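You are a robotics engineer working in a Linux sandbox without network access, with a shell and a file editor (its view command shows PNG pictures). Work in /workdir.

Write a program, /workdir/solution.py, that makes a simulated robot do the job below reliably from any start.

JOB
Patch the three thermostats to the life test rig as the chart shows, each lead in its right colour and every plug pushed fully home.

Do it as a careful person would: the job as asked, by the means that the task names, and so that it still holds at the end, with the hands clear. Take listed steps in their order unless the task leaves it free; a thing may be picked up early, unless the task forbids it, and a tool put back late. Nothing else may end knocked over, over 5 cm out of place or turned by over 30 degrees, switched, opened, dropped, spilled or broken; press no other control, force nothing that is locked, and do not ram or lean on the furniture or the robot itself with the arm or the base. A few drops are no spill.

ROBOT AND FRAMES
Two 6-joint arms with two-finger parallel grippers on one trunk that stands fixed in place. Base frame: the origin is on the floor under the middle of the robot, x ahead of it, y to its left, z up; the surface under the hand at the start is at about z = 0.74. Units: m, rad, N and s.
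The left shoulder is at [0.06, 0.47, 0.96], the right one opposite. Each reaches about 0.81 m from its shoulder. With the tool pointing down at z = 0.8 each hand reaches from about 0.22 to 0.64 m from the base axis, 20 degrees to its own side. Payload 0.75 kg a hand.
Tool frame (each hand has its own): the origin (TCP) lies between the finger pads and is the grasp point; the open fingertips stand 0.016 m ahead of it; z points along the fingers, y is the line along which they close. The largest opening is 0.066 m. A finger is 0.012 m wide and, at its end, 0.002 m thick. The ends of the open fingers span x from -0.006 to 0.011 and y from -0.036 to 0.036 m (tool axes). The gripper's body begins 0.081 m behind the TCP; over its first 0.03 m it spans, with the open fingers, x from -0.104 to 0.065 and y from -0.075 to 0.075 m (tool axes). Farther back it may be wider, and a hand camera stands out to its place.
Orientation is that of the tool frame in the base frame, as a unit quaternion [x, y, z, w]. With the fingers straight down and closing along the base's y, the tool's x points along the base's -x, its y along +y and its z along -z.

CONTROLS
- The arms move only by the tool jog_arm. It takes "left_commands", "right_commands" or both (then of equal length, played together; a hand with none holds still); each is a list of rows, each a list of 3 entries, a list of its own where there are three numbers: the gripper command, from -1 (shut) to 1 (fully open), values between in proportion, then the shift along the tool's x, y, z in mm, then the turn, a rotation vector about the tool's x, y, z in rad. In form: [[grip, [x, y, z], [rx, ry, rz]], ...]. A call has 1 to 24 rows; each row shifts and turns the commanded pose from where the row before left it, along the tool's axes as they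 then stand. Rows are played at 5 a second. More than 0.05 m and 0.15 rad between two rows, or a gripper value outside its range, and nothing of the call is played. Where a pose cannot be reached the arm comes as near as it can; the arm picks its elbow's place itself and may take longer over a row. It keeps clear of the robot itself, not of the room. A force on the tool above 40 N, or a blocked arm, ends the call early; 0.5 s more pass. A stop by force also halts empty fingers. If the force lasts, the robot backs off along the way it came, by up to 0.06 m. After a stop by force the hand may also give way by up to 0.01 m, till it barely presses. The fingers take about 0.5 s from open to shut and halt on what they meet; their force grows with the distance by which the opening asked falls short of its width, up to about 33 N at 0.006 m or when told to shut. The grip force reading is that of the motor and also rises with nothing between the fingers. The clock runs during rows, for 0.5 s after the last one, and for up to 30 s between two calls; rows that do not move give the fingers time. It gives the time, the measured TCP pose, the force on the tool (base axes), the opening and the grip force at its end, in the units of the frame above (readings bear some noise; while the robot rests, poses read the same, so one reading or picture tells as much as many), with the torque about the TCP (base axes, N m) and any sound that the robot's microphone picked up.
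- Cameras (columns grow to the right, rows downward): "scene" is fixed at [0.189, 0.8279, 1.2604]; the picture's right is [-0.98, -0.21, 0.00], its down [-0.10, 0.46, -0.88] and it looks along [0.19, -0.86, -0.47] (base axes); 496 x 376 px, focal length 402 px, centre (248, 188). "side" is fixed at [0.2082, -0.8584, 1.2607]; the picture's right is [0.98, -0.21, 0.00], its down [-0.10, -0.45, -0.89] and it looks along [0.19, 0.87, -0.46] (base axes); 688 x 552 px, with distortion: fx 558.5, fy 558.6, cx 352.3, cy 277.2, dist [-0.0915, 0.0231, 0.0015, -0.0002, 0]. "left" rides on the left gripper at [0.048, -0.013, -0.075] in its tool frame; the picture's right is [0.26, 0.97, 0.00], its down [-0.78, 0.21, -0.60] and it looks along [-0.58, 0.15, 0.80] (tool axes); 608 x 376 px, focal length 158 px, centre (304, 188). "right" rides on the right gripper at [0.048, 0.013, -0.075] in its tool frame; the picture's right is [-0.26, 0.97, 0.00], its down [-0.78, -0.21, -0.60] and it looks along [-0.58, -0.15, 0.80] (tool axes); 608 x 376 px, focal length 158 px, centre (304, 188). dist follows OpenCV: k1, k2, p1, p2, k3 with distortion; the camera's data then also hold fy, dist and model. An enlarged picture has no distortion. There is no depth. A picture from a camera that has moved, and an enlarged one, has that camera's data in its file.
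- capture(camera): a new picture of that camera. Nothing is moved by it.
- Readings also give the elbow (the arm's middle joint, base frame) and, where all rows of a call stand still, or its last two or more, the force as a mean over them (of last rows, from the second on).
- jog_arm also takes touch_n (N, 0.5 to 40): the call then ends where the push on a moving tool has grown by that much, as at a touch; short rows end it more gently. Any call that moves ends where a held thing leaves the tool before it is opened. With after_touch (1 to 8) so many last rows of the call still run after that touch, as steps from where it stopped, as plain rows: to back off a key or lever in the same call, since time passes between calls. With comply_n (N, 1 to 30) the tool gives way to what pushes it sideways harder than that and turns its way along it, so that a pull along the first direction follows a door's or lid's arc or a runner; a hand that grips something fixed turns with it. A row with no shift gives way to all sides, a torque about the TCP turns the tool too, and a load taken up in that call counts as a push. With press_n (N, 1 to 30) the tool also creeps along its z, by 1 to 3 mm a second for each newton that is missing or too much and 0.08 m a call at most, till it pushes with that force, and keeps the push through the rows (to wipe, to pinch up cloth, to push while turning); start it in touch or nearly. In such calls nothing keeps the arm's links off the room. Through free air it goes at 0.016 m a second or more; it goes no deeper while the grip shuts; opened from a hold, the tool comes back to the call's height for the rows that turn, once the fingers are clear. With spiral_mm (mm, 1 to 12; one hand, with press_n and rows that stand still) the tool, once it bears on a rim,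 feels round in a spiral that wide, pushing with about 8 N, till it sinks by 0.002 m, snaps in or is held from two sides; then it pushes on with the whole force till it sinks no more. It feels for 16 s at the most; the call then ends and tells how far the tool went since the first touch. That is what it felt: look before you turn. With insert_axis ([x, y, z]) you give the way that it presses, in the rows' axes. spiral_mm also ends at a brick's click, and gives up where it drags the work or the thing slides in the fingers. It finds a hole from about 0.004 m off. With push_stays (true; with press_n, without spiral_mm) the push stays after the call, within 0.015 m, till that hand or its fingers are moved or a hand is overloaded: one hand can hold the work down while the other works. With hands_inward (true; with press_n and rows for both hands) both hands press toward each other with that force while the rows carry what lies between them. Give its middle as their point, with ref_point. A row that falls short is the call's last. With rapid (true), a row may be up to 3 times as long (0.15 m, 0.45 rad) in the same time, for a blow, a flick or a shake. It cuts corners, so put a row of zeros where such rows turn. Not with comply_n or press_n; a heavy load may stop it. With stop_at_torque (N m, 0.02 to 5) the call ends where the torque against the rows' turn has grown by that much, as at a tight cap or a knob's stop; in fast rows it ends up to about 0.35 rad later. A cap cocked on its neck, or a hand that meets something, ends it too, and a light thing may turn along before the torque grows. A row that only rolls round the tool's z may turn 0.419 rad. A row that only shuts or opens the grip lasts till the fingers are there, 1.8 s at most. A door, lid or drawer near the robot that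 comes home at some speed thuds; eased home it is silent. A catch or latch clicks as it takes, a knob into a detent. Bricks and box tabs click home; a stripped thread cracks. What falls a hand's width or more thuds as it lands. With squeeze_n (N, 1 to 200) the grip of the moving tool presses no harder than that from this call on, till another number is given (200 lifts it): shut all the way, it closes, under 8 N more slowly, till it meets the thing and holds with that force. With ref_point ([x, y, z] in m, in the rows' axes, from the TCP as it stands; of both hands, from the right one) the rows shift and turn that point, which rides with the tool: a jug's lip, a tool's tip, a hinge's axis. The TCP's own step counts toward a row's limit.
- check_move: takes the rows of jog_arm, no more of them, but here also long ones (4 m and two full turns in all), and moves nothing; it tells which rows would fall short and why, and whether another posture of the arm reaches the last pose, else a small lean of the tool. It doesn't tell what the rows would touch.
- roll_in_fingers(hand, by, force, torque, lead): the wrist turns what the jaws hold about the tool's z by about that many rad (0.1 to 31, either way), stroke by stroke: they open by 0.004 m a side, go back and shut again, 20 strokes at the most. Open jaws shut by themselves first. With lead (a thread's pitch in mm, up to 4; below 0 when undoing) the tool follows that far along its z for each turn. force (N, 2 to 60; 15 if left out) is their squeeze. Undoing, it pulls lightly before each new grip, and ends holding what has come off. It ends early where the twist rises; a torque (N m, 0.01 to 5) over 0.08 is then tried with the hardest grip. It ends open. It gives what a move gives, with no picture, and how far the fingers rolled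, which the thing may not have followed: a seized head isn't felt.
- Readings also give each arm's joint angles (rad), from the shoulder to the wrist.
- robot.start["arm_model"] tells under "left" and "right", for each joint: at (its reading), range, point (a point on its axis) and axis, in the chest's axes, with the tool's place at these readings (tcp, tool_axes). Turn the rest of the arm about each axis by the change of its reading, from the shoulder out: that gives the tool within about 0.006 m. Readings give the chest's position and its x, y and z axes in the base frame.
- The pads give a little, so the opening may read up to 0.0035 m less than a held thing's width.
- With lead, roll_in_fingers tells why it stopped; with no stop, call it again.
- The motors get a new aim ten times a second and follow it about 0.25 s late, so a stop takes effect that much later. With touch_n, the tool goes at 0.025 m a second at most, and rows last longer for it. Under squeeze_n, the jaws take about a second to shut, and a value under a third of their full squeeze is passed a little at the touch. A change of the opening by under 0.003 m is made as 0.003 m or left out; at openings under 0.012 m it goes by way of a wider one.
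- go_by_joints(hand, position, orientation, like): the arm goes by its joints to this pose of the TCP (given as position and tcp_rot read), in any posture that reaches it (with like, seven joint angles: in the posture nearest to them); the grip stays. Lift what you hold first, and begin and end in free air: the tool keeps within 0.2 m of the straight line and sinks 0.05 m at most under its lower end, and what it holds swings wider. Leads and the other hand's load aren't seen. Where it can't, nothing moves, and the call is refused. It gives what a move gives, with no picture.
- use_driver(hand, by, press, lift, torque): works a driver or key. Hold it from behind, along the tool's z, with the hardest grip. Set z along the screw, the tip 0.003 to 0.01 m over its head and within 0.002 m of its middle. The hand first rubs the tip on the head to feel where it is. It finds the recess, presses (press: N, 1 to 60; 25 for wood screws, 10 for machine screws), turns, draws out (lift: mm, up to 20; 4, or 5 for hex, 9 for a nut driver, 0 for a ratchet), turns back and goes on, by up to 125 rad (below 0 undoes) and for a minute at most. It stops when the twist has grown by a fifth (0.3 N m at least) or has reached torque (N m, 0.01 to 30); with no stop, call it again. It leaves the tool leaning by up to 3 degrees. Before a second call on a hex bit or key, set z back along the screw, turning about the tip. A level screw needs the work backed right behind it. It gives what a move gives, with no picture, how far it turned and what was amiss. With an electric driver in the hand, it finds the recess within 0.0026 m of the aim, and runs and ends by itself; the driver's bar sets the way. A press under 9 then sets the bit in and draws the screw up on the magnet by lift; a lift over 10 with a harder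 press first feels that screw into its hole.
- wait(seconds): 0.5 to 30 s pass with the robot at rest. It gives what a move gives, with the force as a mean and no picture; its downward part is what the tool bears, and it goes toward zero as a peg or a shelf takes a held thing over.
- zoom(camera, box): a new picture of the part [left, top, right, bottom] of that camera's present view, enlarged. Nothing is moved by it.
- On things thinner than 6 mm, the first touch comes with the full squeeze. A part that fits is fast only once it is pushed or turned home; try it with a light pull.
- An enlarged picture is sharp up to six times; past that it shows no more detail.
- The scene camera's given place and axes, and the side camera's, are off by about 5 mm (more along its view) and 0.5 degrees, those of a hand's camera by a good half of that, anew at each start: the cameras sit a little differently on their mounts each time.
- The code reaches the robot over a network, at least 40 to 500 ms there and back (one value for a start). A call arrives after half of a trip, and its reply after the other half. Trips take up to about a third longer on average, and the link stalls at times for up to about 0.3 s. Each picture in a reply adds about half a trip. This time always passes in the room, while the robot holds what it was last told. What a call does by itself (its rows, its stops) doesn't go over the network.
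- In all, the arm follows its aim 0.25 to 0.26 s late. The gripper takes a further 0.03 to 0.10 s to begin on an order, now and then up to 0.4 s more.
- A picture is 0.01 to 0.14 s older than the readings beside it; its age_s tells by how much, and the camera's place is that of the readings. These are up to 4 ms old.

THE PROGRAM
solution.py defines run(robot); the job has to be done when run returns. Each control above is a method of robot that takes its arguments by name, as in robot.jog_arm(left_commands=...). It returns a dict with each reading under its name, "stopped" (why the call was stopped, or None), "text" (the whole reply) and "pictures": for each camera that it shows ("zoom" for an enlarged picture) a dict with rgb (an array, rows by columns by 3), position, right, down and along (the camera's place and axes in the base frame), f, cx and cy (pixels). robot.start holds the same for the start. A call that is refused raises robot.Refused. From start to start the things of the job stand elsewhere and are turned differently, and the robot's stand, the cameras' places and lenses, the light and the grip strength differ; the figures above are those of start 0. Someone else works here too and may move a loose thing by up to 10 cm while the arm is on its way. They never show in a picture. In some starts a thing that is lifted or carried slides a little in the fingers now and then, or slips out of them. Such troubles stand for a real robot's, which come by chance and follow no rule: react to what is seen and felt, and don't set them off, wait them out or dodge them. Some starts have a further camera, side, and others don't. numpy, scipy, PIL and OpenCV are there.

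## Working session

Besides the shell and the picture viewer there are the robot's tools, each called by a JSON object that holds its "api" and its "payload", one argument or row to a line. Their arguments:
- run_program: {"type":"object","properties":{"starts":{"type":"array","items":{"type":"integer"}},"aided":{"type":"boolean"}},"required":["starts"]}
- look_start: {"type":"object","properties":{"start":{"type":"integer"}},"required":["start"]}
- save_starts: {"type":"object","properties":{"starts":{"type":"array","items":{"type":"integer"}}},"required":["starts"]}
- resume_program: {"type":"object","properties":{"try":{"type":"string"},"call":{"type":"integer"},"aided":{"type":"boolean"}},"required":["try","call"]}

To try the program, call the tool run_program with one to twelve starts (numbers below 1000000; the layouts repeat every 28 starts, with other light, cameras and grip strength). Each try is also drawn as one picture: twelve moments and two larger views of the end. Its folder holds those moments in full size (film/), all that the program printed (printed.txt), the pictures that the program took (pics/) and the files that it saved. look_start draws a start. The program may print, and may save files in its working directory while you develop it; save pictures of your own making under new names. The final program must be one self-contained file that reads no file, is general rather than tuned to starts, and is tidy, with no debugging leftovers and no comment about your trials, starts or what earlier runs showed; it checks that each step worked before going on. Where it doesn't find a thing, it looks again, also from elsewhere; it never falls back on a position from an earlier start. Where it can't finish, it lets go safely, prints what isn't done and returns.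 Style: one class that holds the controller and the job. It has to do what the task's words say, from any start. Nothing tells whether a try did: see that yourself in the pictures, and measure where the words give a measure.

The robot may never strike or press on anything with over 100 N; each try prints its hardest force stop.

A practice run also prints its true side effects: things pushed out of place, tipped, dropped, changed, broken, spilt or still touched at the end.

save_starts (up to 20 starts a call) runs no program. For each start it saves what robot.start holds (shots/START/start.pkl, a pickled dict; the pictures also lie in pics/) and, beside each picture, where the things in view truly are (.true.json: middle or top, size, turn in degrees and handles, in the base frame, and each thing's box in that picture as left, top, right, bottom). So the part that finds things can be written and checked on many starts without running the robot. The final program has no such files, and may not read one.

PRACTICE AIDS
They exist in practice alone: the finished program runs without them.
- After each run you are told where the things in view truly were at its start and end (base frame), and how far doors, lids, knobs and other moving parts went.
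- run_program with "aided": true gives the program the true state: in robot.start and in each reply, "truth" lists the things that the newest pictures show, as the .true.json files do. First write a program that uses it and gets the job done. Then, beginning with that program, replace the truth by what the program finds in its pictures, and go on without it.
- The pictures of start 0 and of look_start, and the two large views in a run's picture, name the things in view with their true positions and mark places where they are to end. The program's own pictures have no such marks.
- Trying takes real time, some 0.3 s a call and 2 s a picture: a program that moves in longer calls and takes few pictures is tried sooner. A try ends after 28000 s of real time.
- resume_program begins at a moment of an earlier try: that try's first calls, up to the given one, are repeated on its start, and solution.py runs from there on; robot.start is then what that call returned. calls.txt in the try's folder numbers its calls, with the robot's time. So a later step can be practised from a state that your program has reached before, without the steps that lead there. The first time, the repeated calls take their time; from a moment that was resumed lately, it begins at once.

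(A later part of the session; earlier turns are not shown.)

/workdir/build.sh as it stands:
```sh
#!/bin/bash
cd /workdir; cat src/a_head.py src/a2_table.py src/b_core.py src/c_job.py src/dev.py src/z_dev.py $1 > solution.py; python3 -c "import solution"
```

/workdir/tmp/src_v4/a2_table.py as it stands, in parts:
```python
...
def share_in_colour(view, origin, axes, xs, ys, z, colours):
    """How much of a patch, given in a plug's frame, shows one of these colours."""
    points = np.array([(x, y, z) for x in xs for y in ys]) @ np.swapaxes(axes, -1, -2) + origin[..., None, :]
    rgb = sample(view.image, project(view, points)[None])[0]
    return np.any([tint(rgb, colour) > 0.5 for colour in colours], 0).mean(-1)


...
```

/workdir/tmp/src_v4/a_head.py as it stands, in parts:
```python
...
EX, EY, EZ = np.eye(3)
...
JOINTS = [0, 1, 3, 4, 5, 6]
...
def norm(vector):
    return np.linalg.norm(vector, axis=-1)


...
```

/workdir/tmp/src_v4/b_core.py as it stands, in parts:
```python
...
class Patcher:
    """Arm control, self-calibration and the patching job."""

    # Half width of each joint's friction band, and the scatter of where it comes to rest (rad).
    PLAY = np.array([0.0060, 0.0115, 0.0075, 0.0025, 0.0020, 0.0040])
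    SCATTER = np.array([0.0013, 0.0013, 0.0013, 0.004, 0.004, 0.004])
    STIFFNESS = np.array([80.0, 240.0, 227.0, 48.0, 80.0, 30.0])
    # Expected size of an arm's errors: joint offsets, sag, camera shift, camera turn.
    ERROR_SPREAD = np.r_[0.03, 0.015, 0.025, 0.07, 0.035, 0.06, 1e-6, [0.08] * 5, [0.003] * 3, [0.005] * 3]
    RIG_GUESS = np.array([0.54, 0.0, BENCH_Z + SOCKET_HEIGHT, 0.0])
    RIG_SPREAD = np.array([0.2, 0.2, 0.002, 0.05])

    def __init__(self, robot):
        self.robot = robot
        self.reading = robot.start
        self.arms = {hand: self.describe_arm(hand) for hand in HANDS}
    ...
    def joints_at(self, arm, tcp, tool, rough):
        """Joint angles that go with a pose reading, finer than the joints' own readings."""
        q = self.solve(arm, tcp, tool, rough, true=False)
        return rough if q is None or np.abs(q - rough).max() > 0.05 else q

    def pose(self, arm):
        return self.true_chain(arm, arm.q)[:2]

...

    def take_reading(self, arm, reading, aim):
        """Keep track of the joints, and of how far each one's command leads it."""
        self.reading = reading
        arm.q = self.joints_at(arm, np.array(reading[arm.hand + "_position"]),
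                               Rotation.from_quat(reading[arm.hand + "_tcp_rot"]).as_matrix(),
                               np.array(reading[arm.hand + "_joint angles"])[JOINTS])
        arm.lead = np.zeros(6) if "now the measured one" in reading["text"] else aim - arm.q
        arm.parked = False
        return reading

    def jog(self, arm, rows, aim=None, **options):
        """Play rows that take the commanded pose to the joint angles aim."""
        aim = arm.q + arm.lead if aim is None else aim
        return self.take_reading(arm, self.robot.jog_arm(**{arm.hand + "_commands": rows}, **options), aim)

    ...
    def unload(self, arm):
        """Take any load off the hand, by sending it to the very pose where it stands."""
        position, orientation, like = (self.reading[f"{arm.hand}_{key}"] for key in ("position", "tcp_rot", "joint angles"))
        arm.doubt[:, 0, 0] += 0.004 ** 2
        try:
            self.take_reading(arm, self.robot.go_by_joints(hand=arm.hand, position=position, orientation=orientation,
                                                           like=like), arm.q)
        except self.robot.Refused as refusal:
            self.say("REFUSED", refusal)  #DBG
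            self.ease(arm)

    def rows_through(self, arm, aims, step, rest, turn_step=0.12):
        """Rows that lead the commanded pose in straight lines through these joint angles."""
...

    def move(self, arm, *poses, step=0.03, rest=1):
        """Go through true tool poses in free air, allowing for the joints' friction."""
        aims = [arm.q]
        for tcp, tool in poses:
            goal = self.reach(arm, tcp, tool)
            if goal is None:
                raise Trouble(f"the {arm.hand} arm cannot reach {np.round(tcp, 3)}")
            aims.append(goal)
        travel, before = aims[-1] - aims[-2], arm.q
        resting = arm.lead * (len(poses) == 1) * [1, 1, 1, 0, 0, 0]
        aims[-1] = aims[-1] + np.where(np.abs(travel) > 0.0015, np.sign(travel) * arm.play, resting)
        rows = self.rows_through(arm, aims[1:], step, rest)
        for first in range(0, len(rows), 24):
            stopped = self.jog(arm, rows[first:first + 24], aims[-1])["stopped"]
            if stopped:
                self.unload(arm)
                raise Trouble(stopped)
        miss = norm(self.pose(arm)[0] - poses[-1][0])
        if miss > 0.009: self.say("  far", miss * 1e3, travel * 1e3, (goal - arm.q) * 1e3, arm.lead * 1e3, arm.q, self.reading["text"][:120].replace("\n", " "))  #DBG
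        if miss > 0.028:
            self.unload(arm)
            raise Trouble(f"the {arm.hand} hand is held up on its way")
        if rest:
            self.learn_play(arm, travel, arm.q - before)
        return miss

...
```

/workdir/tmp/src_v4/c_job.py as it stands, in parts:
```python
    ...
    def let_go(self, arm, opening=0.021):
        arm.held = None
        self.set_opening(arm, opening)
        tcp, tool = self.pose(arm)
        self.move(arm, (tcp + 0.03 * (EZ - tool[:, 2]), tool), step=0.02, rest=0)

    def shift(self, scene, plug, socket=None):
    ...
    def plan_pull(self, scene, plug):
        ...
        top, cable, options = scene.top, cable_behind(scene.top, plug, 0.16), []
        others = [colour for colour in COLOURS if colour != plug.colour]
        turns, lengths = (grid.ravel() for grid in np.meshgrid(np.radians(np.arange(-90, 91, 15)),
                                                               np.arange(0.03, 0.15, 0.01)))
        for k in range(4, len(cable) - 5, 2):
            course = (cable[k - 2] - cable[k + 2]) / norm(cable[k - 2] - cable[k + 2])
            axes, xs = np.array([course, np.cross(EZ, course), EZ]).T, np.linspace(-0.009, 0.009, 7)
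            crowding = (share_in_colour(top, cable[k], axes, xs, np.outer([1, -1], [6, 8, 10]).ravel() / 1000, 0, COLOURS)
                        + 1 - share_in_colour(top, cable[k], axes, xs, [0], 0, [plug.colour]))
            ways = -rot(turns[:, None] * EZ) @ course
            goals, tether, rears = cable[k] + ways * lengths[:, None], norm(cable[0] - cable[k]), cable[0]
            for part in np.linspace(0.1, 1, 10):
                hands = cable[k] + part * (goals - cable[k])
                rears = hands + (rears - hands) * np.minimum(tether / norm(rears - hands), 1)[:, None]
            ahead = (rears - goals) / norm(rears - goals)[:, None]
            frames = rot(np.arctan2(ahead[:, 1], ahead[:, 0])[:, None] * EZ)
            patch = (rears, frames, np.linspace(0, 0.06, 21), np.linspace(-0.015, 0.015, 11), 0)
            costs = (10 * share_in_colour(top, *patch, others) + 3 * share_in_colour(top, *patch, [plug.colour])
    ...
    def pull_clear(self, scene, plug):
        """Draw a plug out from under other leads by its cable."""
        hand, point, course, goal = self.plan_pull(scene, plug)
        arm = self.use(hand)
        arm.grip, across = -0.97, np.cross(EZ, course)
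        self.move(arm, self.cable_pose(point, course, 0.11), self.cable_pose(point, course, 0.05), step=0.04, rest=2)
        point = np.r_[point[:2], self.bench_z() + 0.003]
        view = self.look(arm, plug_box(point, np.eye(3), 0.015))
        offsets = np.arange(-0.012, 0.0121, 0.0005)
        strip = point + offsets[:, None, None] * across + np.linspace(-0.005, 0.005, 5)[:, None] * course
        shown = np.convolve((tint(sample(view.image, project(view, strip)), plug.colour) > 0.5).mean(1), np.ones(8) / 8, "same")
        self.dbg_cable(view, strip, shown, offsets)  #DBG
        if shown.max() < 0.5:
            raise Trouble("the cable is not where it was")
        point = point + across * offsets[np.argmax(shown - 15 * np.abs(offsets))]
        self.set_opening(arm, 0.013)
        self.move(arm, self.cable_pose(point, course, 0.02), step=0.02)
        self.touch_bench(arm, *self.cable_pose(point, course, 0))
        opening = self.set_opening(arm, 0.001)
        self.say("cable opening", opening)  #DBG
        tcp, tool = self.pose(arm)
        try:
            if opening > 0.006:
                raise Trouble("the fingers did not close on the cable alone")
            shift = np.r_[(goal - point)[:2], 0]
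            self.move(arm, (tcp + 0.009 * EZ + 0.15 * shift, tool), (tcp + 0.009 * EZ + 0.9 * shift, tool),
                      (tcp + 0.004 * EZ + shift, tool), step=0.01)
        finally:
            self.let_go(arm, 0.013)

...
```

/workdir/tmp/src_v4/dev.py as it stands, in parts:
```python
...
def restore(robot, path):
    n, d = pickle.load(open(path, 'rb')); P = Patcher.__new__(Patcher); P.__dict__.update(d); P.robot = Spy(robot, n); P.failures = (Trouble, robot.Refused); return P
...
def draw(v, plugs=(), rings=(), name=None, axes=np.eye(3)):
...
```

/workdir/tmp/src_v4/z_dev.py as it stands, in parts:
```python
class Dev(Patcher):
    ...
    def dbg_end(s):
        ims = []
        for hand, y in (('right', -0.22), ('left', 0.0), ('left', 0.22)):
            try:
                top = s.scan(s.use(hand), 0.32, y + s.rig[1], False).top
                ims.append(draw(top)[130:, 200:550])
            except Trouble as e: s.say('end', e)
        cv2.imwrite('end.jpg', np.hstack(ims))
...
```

View /workdir/tmp/m.png

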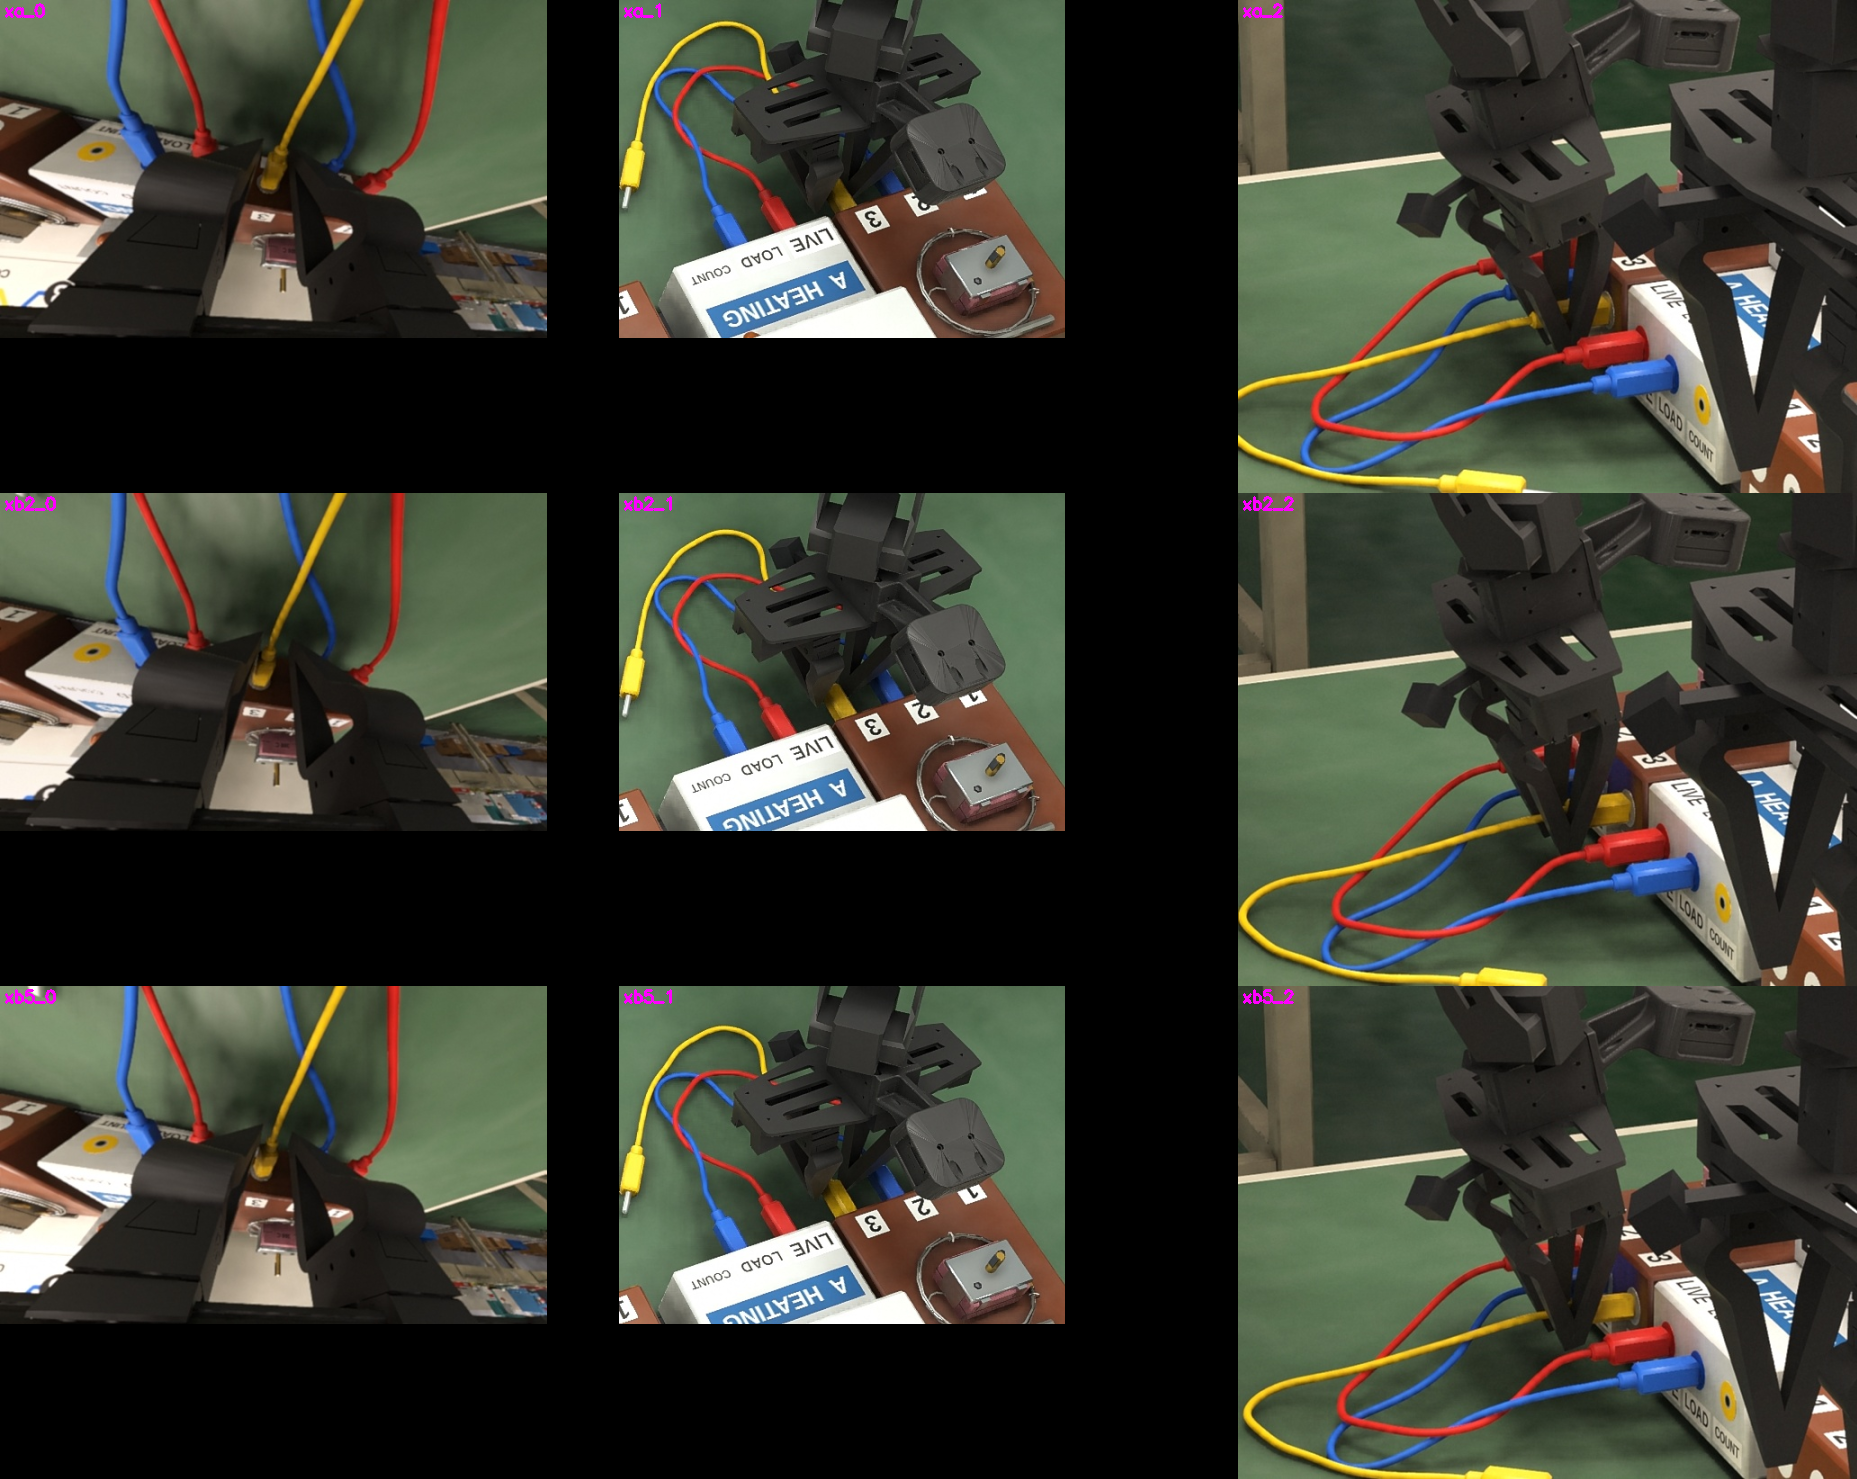

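```bash
cd /workdir && python3 - <<'EOF'
import re
p='src/b_core.py'; s=open(p).read()
s=s.replace("""    STIFFNESS = np.array([80.0, 240.0, 227.0, 48.0, 80.0, 30.0])
""","""    # Each joint's stiffness (N m / rad), and how far it sags below its command (rad).
    STIFFNESS = np.array([80.0, 240.0, 227.0, 48.0, 80.0, 30.0])
    SAG = np.array([0.0, 0.016, 0.012, 0.0, 0.0, 0.0])
""")
s=s.replace("""        arm.lead = np.zeros(6) if "now the measured one" in reading["text"] else aim - arm.q
""","""        arm.lead = self.SAG.copy() if aim is None or "now the measured one" in reading["text"] else aim - arm.q
""")
s=s.replace("""    def take_reading(self, arm, reading, aim):""","""    def take_reading(self, arm, reading, aim=None):""")
s=s.replace("""            self.take_reading(arm, self.robot.go_by_joints(hand=arm.hand, position=position, orientation=orientation,
                                                           like=like), arm.q)""","""            self.take_reading(arm, self.robot.go_by_joints(hand=arm.hand, position=position, orientation=orientation,
                                                           like=like))""")
s=s.replace('''    def move(self, arm, *poses, step=0.03, rest=1):
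        """Go through true tool poses in free air, allowing for the joints' friction."""
''','''    def move(self, arm, *poses, step=0.03, rest=1, straight=False, **options):
        """Go through true tool poses in free air, allowing for the joints' friction.

        With straight, the friction is taken up first, so that all joints set off together.
        """
''')
s=s.replace("""        rows = self.rows_through(arm, aims[1:], step, rest)
        for first in range(0, len(rows), 24):
            stopped = self.jog(arm, rows[first:first + 24], aims[-1])["stopped"]
""","""        if straight:
            slack = np.tanh((aims[1] - aims[0]) / 0.003) * arm.play
            aims = [aim + slack for aim in aims[:-1]] + aims[-1:]
        rows = self.rows_through(arm, aims[not straight:], step, rest)
        for first in range(0, len(rows), 24):
            stopped = self.jog(arm, rows[first:first + 24], aims[-1], **options)["stopped"]
""")
s=s.replace("        if miss > 0.009: self.say","        if miss > 0.009 and rest: self.say")
s=s.replace("        if miss > 0.028:\n","        if rest and miss > 0.028:\n")
open(p,'w').write(s)
EOF
cat > src/x7.py <<'EOF'

def run(robot):
    P = restore(robot, '/workdir/runs/025_start7/cp_251.pkl'); P.__class__ = Dev
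    arm = P.arms['left']; h = 'left'
    def show(r, tag):
        print(tag, np.array(r[h + '_position']) * 1e3, r[h + '_ft_force'], r[h + '_opening'], r['stopped'])
    arm.q = P.joints_at(arm, np.array(robot.start[h + "_position"]), Rotation.from_quat(robot.start[h + "_tcp_rot"]).as_matrix(), np.array(robot.start[h + "_joint angles"])[JOINTS])
    P.take_reading(arm, robot.start); arm.grip = 2 * .021 / .066 - 1; arm.held = None; show(robot.start, 'start')
    tcp, tool = P.pose(arm); print('want', -tool[:, 2])
    for d in (.0045, .009, .014, .02, .03):
        P.move(arm, (tcp - d * tool[:, 2], tool), step=0.01, rest=1, straight=True); show(P.reading, d); print('   ', (P.pose(arm)[0] - tcp) @ tool * 1e3, arm.lead * 1e3)
EOF
./build.sh src/x7.py
```

```text
(no output)
```

{"api": "resume_program", "payload": {
  "try": "025_start7",
  "call": 311
}}

```text
start 7: the program ran to its end; ended at 350 s after 5 calls; force stops 0; side effects: none; picture: runs/027_start7/film.png
truly, at the start (base frame, m): red test lead middle [0.274, 0.219, 0.743]; red test plug middle [0.367, 0.257, 0.746], turned -78.0 degrees; red test plug middle [0.375, 0.22, 0.746], turned -78.0 degrees; blue test lead middle [0.389, 0.208, 0.743]; blue test plug middle [0.487, 0.227, 0.746], turned -117.0 degrees; blue test plug middle [0.47, 0.193, 0.746], turned -117.0 degrees; yellow test lead middle [0.318, 0.058, 0.743]; yellow test plug middle [0.409, 0.099, 0.746], turned -77.0 degrees; yellow test plug middle [0.418, 0.062, 0.746], turned -77.0 degrees; red test lead middle [0.364, -0.129, 0.743]; red test plug middle [0.458, -0.095, 0.746], turned -81.0 degrees; red test plug middle [0.464, -0.133, 0.746], turned -81.0 degrees; blue test lead middle [0.317, -0.209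, 0.743]; blue test plug middle [0.411, -0.172, 0.746], turned -79.0 degrees; blue test plug middle [0.418, -0.209, 0.746], turned -79.0 degrees; yellow test lead middle [0.351, -0.044, 0.743]
truly, at the end (base frame, m): red test lead middle [0.416, 0.165, 0.762]; red test plug middle [0.503, 0.244, 0.776], turned -90.0 degrees; red test plug middle [0.504, 0.128, 0.776], turned -90.0 degrees; blue test lead middle [0.415, 0.141, 0.76]; blue test plug middle [0.504, 0.208, 0.776], turned -90.0 degrees; blue test plug middle [0.504, 0.092, 0.776], turned -91.0 degrees; yellow test lead middle [0.381, 0.157, 0.753]; yellow test plug middle [0.504, 0.172, 0.776], turned -90.0 degrees; yellow test plug middle [0.423, 0.064, 0.746], turned -125.0 degrees; red test lead middle [0.364, -0.129, 0.743]; red test plug middle [0.458, -0.095, 0.746], turned -81.0 degrees; red test plug middle [0.464, -0.133, 0.746], turned -81.0 degrees; blue test lead middle [0.317, -0.209, 0.743]; blue test plug middle [0.411, -0.172, 0.746], turned -79.0 degrees; blue test plug middle [0.418, -0.209, 0.746], turned -79.0 degrees; yellow test lead middle [0.351, -0.044, 0.743]
start [490.90 166.10 776.50] [2.5, -1.0, 0.3] 0.021 None
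want [-0.26 -0.00  0.97]
0.0045 [488.70 168.20 777.00] [6.3, -5.0, -5.9] 0.021 None
    [ 2.09  1.98 -1.11] [  5.27 -16.75   9.11  -2.40  -2.54   0.24]
0.009 [489.90 166.50 783.60] [9.2, -7.7, -4.2] 0.021 None
    [-0.81  0.29 -7.14] [  6.57 -14.25  12.07  -5.58  -1.01   3.19]
0.014 [487.80 165.60 791.70] [8.8, -7.2, -4.7] 0.021 None
    [ -0.85  -0.62 -15.47] [  4.40 -12.19   8.59  -5.51   0.96   4.53]
0.02 [485.70 166.30 796.60] [9.8, -6.7, -4.8] 0.021 None
    [ -0.05   0.07 -20.74] [  4.94 -10.70   5.03  -3.12   5.41  -1.29]
0.03 [483.80 165.80 806.40] [10.1, -6.9, -5.0] 0.021 None
    [ -0.68  -0.45 -30.66] [  4.00 -11.59   5.88   2.54   5.56  -5.61]
```

```bash
cd /workdir && python3 - <<'EOF'
p='src/c_job.py'; s=open(p).read()
s=s.replace("""        self.move(arm, (tcp + 0.03 * (EZ - tool[:, 2]), tool), step=0.02, rest=0)
""","""        self.move(arm, (tcp - 0.019 * tool[:, 2], tool), (tcp + 0.025 * (EZ - tool[:, 2]), tool), step=0.02, straight=True)
""")
s=s.replace("""            self.move(arm, (tcp + 0.009 * EZ + 0.15 * shift, tool), (tcp + 0.009 * EZ + 0.9 * shift, tool),
                      (tcp + 0.004 * EZ + shift, tool), step=0.01)
""","""            self.move(arm, (tcp + 0.008 * EZ + 0.015 * shift / norm(shift), tool), step=0.01, straight=True)
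            self.move(arm, (tcp + 0.008 * EZ + shift, tool), step=0.01, touch_n=14)
""")
s=s.replace("""                        + 1 - share_in_colour(top, cable[k], axes, xs, [0], 0, [plug.colour]))
""","""                        + 3 * share_in_colour(top, cable[k], axes, 1.6 * xs, 1.3 * xs, 0, others)
                        + 1 - share_in_colour(top, cable[k], axes, xs, [0], 0, [plug.colour]))
""")
open(p,'w').write(s)
p='src/z_dev.py'; s=open(p).read()
s=s.replace("""        for hand, y in (('right', -0.22), ('left', 0.0), ('left', 0.22)):
""","""        for hand, y in (('right', -0.22), ('left' if s.rig[1] > 0 else 'right', 0.0), ('left', 0.22)):
""").replace("0.32, y + s.rig[1], False)","0.30, y + s.rig[1], False)").replace("draw(top)[130:, 200:550]","draw(top)[200:, 175:575]")
open(p,'w').write(s)
EOF
./build.sh; sed -n 1,215p src/a2_table.py
```

```text
def top_view(views, low, high, cell):
    """Views from one viewpoint, merged into one that looks straight down on the bench."""
    origin = np.mean([view.origin for view in views], 0)
    xs, ys = np.arange(low[0], high[0], cell), np.arange(low[1], high[1], cell)
    grid = np.stack(np.meshgrid(xs, ys, [LYING_Z], indexing="ij"), -1)[:, :, 0]
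    total, weights = np.zeros(grid.shape, np.float32), np.zeros(grid.shape[:2], np.float32)
    for view in views:
        pixels = project(view, grid)
        size = np.array(view.image.shape[1::-1])
        weight = np.clip(np.minimum(pixels - 1, size - 2 - pixels).min(-1), 0, 60) ** 2
        if len(views) > 1:
            rays = (grid - view.origin) @ view.axes @ view.arm.mount_axes.T
            weight *= np.clip((rays[..., 0] / np.abs(rays[..., 2]) + FINGER_SLOPE) / 0.1, 0, 1) ** 2
        total += sample(view.image, pixels) * weight[..., None]
        weights += weight
    return Record(image=total / np.maximum(weights, 1e-6)[..., None], seen=weights > 0, origin=origin, cell=cell,
                  axes=np.array([EY, EX, -EZ]).T, f=(origin[2] - LYING_Z) / cell,
                  centre=(origin[1::-1] - [ys[0], xs[0]]) / cell)


def plug_guesses(top, own, other):
    """Middles and headings of the patches in a top view that are shaped like a plug's body."""
    cell = 0.0015
    shrink = top.cell / cell
    own, other = (cv2.resize(mask, None, fx=shrink, fy=shrink, interpolation=cv2.INTER_AREA) for mask in (own, other))
    x, y = np.mgrid[-18:19, -18:19] * cell
    angles, scores = np.arange(18) * np.pi / 18, []
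    for angle in angles:
        along = np.abs(x * np.cos(angle) + y * np.sin(angle))
        across = np.abs(y * np.cos(angle) - x * np.sin(angle))
        body = (along < BODY_LENGTH / 2) & (across < HALF_WIDTH)
        around = (along < BODY_LENGTH / 2 + 0.006) & (across < HALF_WIDTH + 0.006) & ~body
        filled, covered = (cv2.filter2D(mask, -1, body / body.sum()) for mask in (own, other))
        scores.append(filled + np.minimum(0.6 * covered, filled) - 0.5 * cv2.filter2D(own, -1, around / around.sum()))
    best, which = np.max(scores, 0), np.argmax(scores, 0)
    peaks = np.argwhere((best > 0.5) & (best == cv2.dilate(best, np.ones((7, 7)))))
    return [(on_plane(top, (peak[::-1] + 0.5) / shrink - 0.5, LYING_Z * EZ, EZ), angles[which[tuple(peak)]])
            for peak in peaks[np.argsort(-best[tuple(peaks.T)])][:40]]


def match_plug(top, maps, middle, angle):
    """The best match of a plug's shape near a guess, by what shows on its body, on its pin and round it."""
    lean = np.abs((middle - top.origin) @ rot(angle * EZ))[:2] / (top.origin[2] - LYING_Z)
    length, width = np.array([BODY_LENGTH / 2, HALF_WIDTH]) + HALF_WIDTH * lean * 0.8
    body = [(x, y) for x in np.linspace(-1, 1, 9) * (length - 0.0015) for y in np.linspace(-1, 1, 5) * (width - 0.0015)]
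    boot = [(-0.021, y) for y in (-0.002, 0.002)]
    pin = [(x, 0) for x in np.linspace(length + 0.003, 0.028, 5)]
    rim = ([(x, side * (width + 0.003)) for x in np.linspace(-0.012, 0.012, 5) for side in (1, -1)]
           + [(x, side * 0.0045) for x in (length + 0.003, length + 0.006) for side in (1, -1)]
           + [(-length - 0.005, side * (width + 0.001)) for side in (1, -1)])
    places = complex(*middle[:2]) + np.exp(1j * angle) * np.add.outer(np.arange(-8, 9), 1j * np.arange(-4, 5)).ravel() / 1000
    turns = np.exp(1j * (angle + np.radians(np.arange(-16, 17, 4))))
    values = []
    for points, image in zip((body + boot, pin, rim), maps):
        spots = (places[:, None, None] + turns[:, None] * (np.array(points) @ [1, 1j])).reshape(-1, len(points))
        values.append(sample(image, project(top, np.stack([spots.real, spots.imag, 0 * spots.real + LYING_Z], -1))).mean(1))
    scores = values[0] + 0.4 * values[1] - 0.6 * values[2]
    place, turn = divmod(scores.argmax(), len(turns))
    axes = rot(np.angle(turns[turn]) * EZ)
    return dict(origin=np.array([places[place].real, places[place].imag, LYING_Z]) + axes[:, 0] * BODY_LENGTH / 2,
                axes=axes, score=scores.max() / 1.4)


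def find_plugs(top):
    """The sure and the doubtful plugs that lie on the bench, best match first."""
    grey = top.image.min(2)
    bench = cv2.medianBlur(grey.astype(np.uint8), 21) + 8.0
    steel = np.clip((grey / bench - 1.1) / 0.5, 0, 1).astype(np.float32)
    masks = {colour: np.clip((tint(top.image, colour) - 0.25) / 0.35, 0, 1) for colour in COLOURS}
    coloured = cv2.morphologyEx(np.max(list(masks.values()), 0), cv2.MORPH_CLOSE, np.ones((5, 5)))
    matches = []
    for colour, own in masks.items():
        maps = (0.6 * own + 1.4 * coloured - 1, np.maximum(2 * steel, coloured) - 1, own)
        matches += [Record(colour=colour, socket=None, mate=None, **match_plug(top, maps, middle, angle + turn))
                    for middle, angle in plug_guesses(top, own, coloured - own) for turn in (0, np.pi)]
    sure, doubtful = [], []
    for plug in sorted(matches, key=lambda plug: -plug.score):
        rivals = [other.colour for other in sure if norm(body_middle(plug) - body_middle(other)) < 0.0105]
        if plug.score > 0.1 and plug.colour not in rivals:
            (sure if plug.score > SURE_SCORE and not rivals else doubtful).append(plug)
    return sure, doubtful


def body_middle(plug):
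    return plug.origin - plug.axes[:, 0] * BODY_LENGTH / 2


def plug_box(origin, axes, pad):
    """Corners of a box round a plug."""
    return np.array([[x, y, z] for x in (PIN_LENGTH + pad, -PLUG_REAR - pad)
                     for y in (-HALF_WIDTH - pad, HALF_WIDTH + pad) for z in (-HALF_WIDTH, HALF_WIDTH)]) @ axes.T + origin


def share_in_colour(view, origin, axes, xs, ys, z, colours):
    """How much of a patch, given in a plug's frame, shows one of these colours."""
    points = np.array([(x, y, z) for x in xs for y in ys]) @ np.swapaxes(axes, -1, -2) + origin[..., None, :]
    rgb = sample(view.image, project(view, points)[None])[0]
    return np.any([tint(rgb, colour) > 0.5 for colour in colours], 0).mean(-1)


def covered(view, plug, back):
    """Whether another lead lies on a plug where the fingers take it, or ahead of that."""
    others = [colour for colour in COLOURS if colour != plug.colour]
    return share_in_colour(view, plug.origin, rot(np.radians(heading(plug)) * EZ), np.linspace(-back - 0.008, 0.004, 25),
                           (-0.003, 0, 0.003), HALF_WIDTH, others) > 0.04


def hemmed_in(view, plug, back, width):
    """Whether anything lies beside a plug, where the fingers would close."""
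    ys = np.outer([1, -1], width / 2 + np.arange(0.003, 0.0091, 0.001)).ravel()
    return share_in_colour(view, plug.origin, rot(np.radians(heading(plug)) * EZ), np.linspace(-0.009, 0.009, 13) - back,
                           ys, -0.002, COLOURS) > 0.02


def cable_roughness(top, colour):
    """For each pixel, the cost of leading a cable of this colour through it; less where it may be hidden."""
    masks = {c: cv2.GaussianBlur((tint(top.image, c) > 0.4).astype(np.float32), (0, 0), 0.001 / top.cell)
             for c in COLOURS}
    hidden = np.clip(sum(masks[c] for c in COLOURS if c != colour) + ~top.seen, 0, 1)
    return (np.clip(1 - 1.15 * masks[colour], 0, 1) * (1 - 0.7 * hidden)).astype(np.float32)


def cable_start(top, plug):
    """Where a plug's cable begins in a top view, and its course there, as complex numbers."""
    at, behind = project(top, plug.origin - np.outer([PLUG_REAR, PLUG_REAR + 0.005], plug.axes[:, 0])) @ [1, 1j]
    return at * top.cell, (behind - at) / abs(behind - at)


def cable_trails(top, roughness, plug, most):
    """Follow a plug's cable step by step. Yields the length, and the likely trails with their courses and costs."""
    step, turns = 0.004, np.linspace(-0.4, 0.4, 9)
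    trails, course = (np.array([value]) for value in cable_start(top, plug))
    trails, cost = trails[:, None], np.zeros(1)
    for length in np.arange(step, most, step):
        course = (course[:, None] * np.exp(1j * turns)).ravel()
        place = np.repeat(trails[:, -1], len(turns)) + step * course
        pixels = np.c_[place.real, place.imag] / top.cell
        cost = (cost[:, None] + 2.5 * turns ** 2).ravel() + 1 - sample(1 - roughness, pixels[None])[0]
        order = np.argsort(cost)
        cells = np.round(np.c_[place.real / 0.002, place.imag / 0.002, np.angle(course) / 0.2]) @ [1e6, 1e2, 1]
        keep = order[np.sort(np.unique(cells[order], return_index=True)[1])[:900]]
        trails, course, cost = np.c_[trails[keep // len(turns)], place[keep]], course[keep], cost[keep]
        yield length, trails, course, cost


def cable_behind(top, plug, length):
    """Points along the first stretch of a plug's cable."""
    *_, (_, trails, _, _) = cable_trails(top, cable_roughness(top, plug.colour), plug, length)
    return on_plane(top, np.c_[trails[0].real, trails[0].imag] / top.cell, LYING_Z * EZ, EZ)


def follow_cable(top, roughness, start, ends):
    """The cost of the best smooth path, one lead long, from a plug's rear to each other plug's."""
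    best, goals = np.full(len(ends), np.inf), [cable_start(top, end) for end in ends]
    for length, trails, course, cost in cable_trails(top, roughness, start, CABLE_LENGTH + 0.09):
        for k, (end, (at, outward)) in enumerate(zip(ends, goals)):
            raised = (start.socket is not None) + (end.socket is not None)
            stretch = (length - CABLE_LENGTH - 0.015 * raised) / (0.015 + 0.012 * raised)
            total = cost + np.abs((trails[:, -1] - at) / 0.004) ** 2 + 2 * np.abs(course + outward) ** 2 + stretch ** 2
            best[k] = min(best[k], total.min())
    return best


def pair_plugs(top, colour, plugs, doubtful, guessing):
    """Trace the cables of one colour, and give each plug its mate. Gives the doubtful plugs that are mates.

    With guessing, plugs that are left over count as mates even where their cable cannot be traced.
    """
    plugs, doubtful = ([plug for plug in group if plug.colour == colour][:most]
                       for group, most in ((plugs, 8), (doubtful, 14)))
    roughness, count, ends = cable_roughness(top, colour), len(plugs), plugs + doubtful
    costs = np.array([follow_cable(top, roughness, plug, ends) for plug in plugs]).reshape(count, len(ends))
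    costs[:, :count] = np.minimum(costs[:, :count], costs[:, :count].T)
    costs[:, count:] += [2 * UNPAIRED_COST * (SURE_SCORE - plug.score) for plug in doubtful]
    for a, b in np.ndindex(costs.shape):
        apart = norm(ends[a].origin - ends[b].origin)
        if guessing and b < count and apart < CABLE_LENGTH:
            costs[a, b] = min(costs[a, b], UNPAIRED_COST * (1.6 + apart))
        for seated, free in ((ends[a], ends[b]), (ends[b], ends[a])):
            if seated.socket is not None:
                costs[a, b] += UNPAIRED_COST * (2 * (free.socket is not None) + any(
                    norm(free.origin - stranger) < 0.009 for stranger in seated.strangers))

    def pairings(rest):
        if not rest:
            yield 0.0, []
            return
        for cost, pairs in pairings(rest[1:]):
            yield cost + UNPAIRED_COST, pairs
        for other in rest[1:]:
            if costs[rest[0], other] < 2 * UNPAIRED_COST:
                for cost, pairs in pairings([k for k in rest[1:] if k != other]):
                    yield cost + costs[rest[0], other], pairs + [(rest[0], other)]

    def join(a, b, margin):
        ends[a].mate, ends[b].mate = ends[b], ends[a]
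        ends[a].margin = ends[b].margin = margin
        ends[a].cost = ends[b].cost = costs[a, b]  #DBG

    ranked = sorted(pairings(list(range(count))))
    for a, b in ranked[0][1]:
        join(a, b, next(cost for cost, pairs in ranked if (a, b) not in pairs) - ranked[0][0])
    for a, b in sorted(np.ndindex(costs.shape), key=lambda pair: costs[pair]):
        if b >= count and not ends[a].mate and not ends[b].mate and costs[a, b] < 2 * UNPAIRED_COST:
            join(a, b, 2 * UNPAIRED_COST - costs[a, b])
    return [plug for plug in doubtful if plug.mate]


def loop_of(first, second, outward):
    """Points along the cable of a lead that is plugged into two sockets, as seen from above."""
    t = np.linspace(0, 1, 30)[:, None]
    reach = 0.175 - 0.22 * norm(first - second)
    return (first + (second - first) * (3 * t ** 2 - 2 * t ** 3) + outward * (PLUG_REAR + 3 * reach * t * (1 - t)))[:, :2]
```

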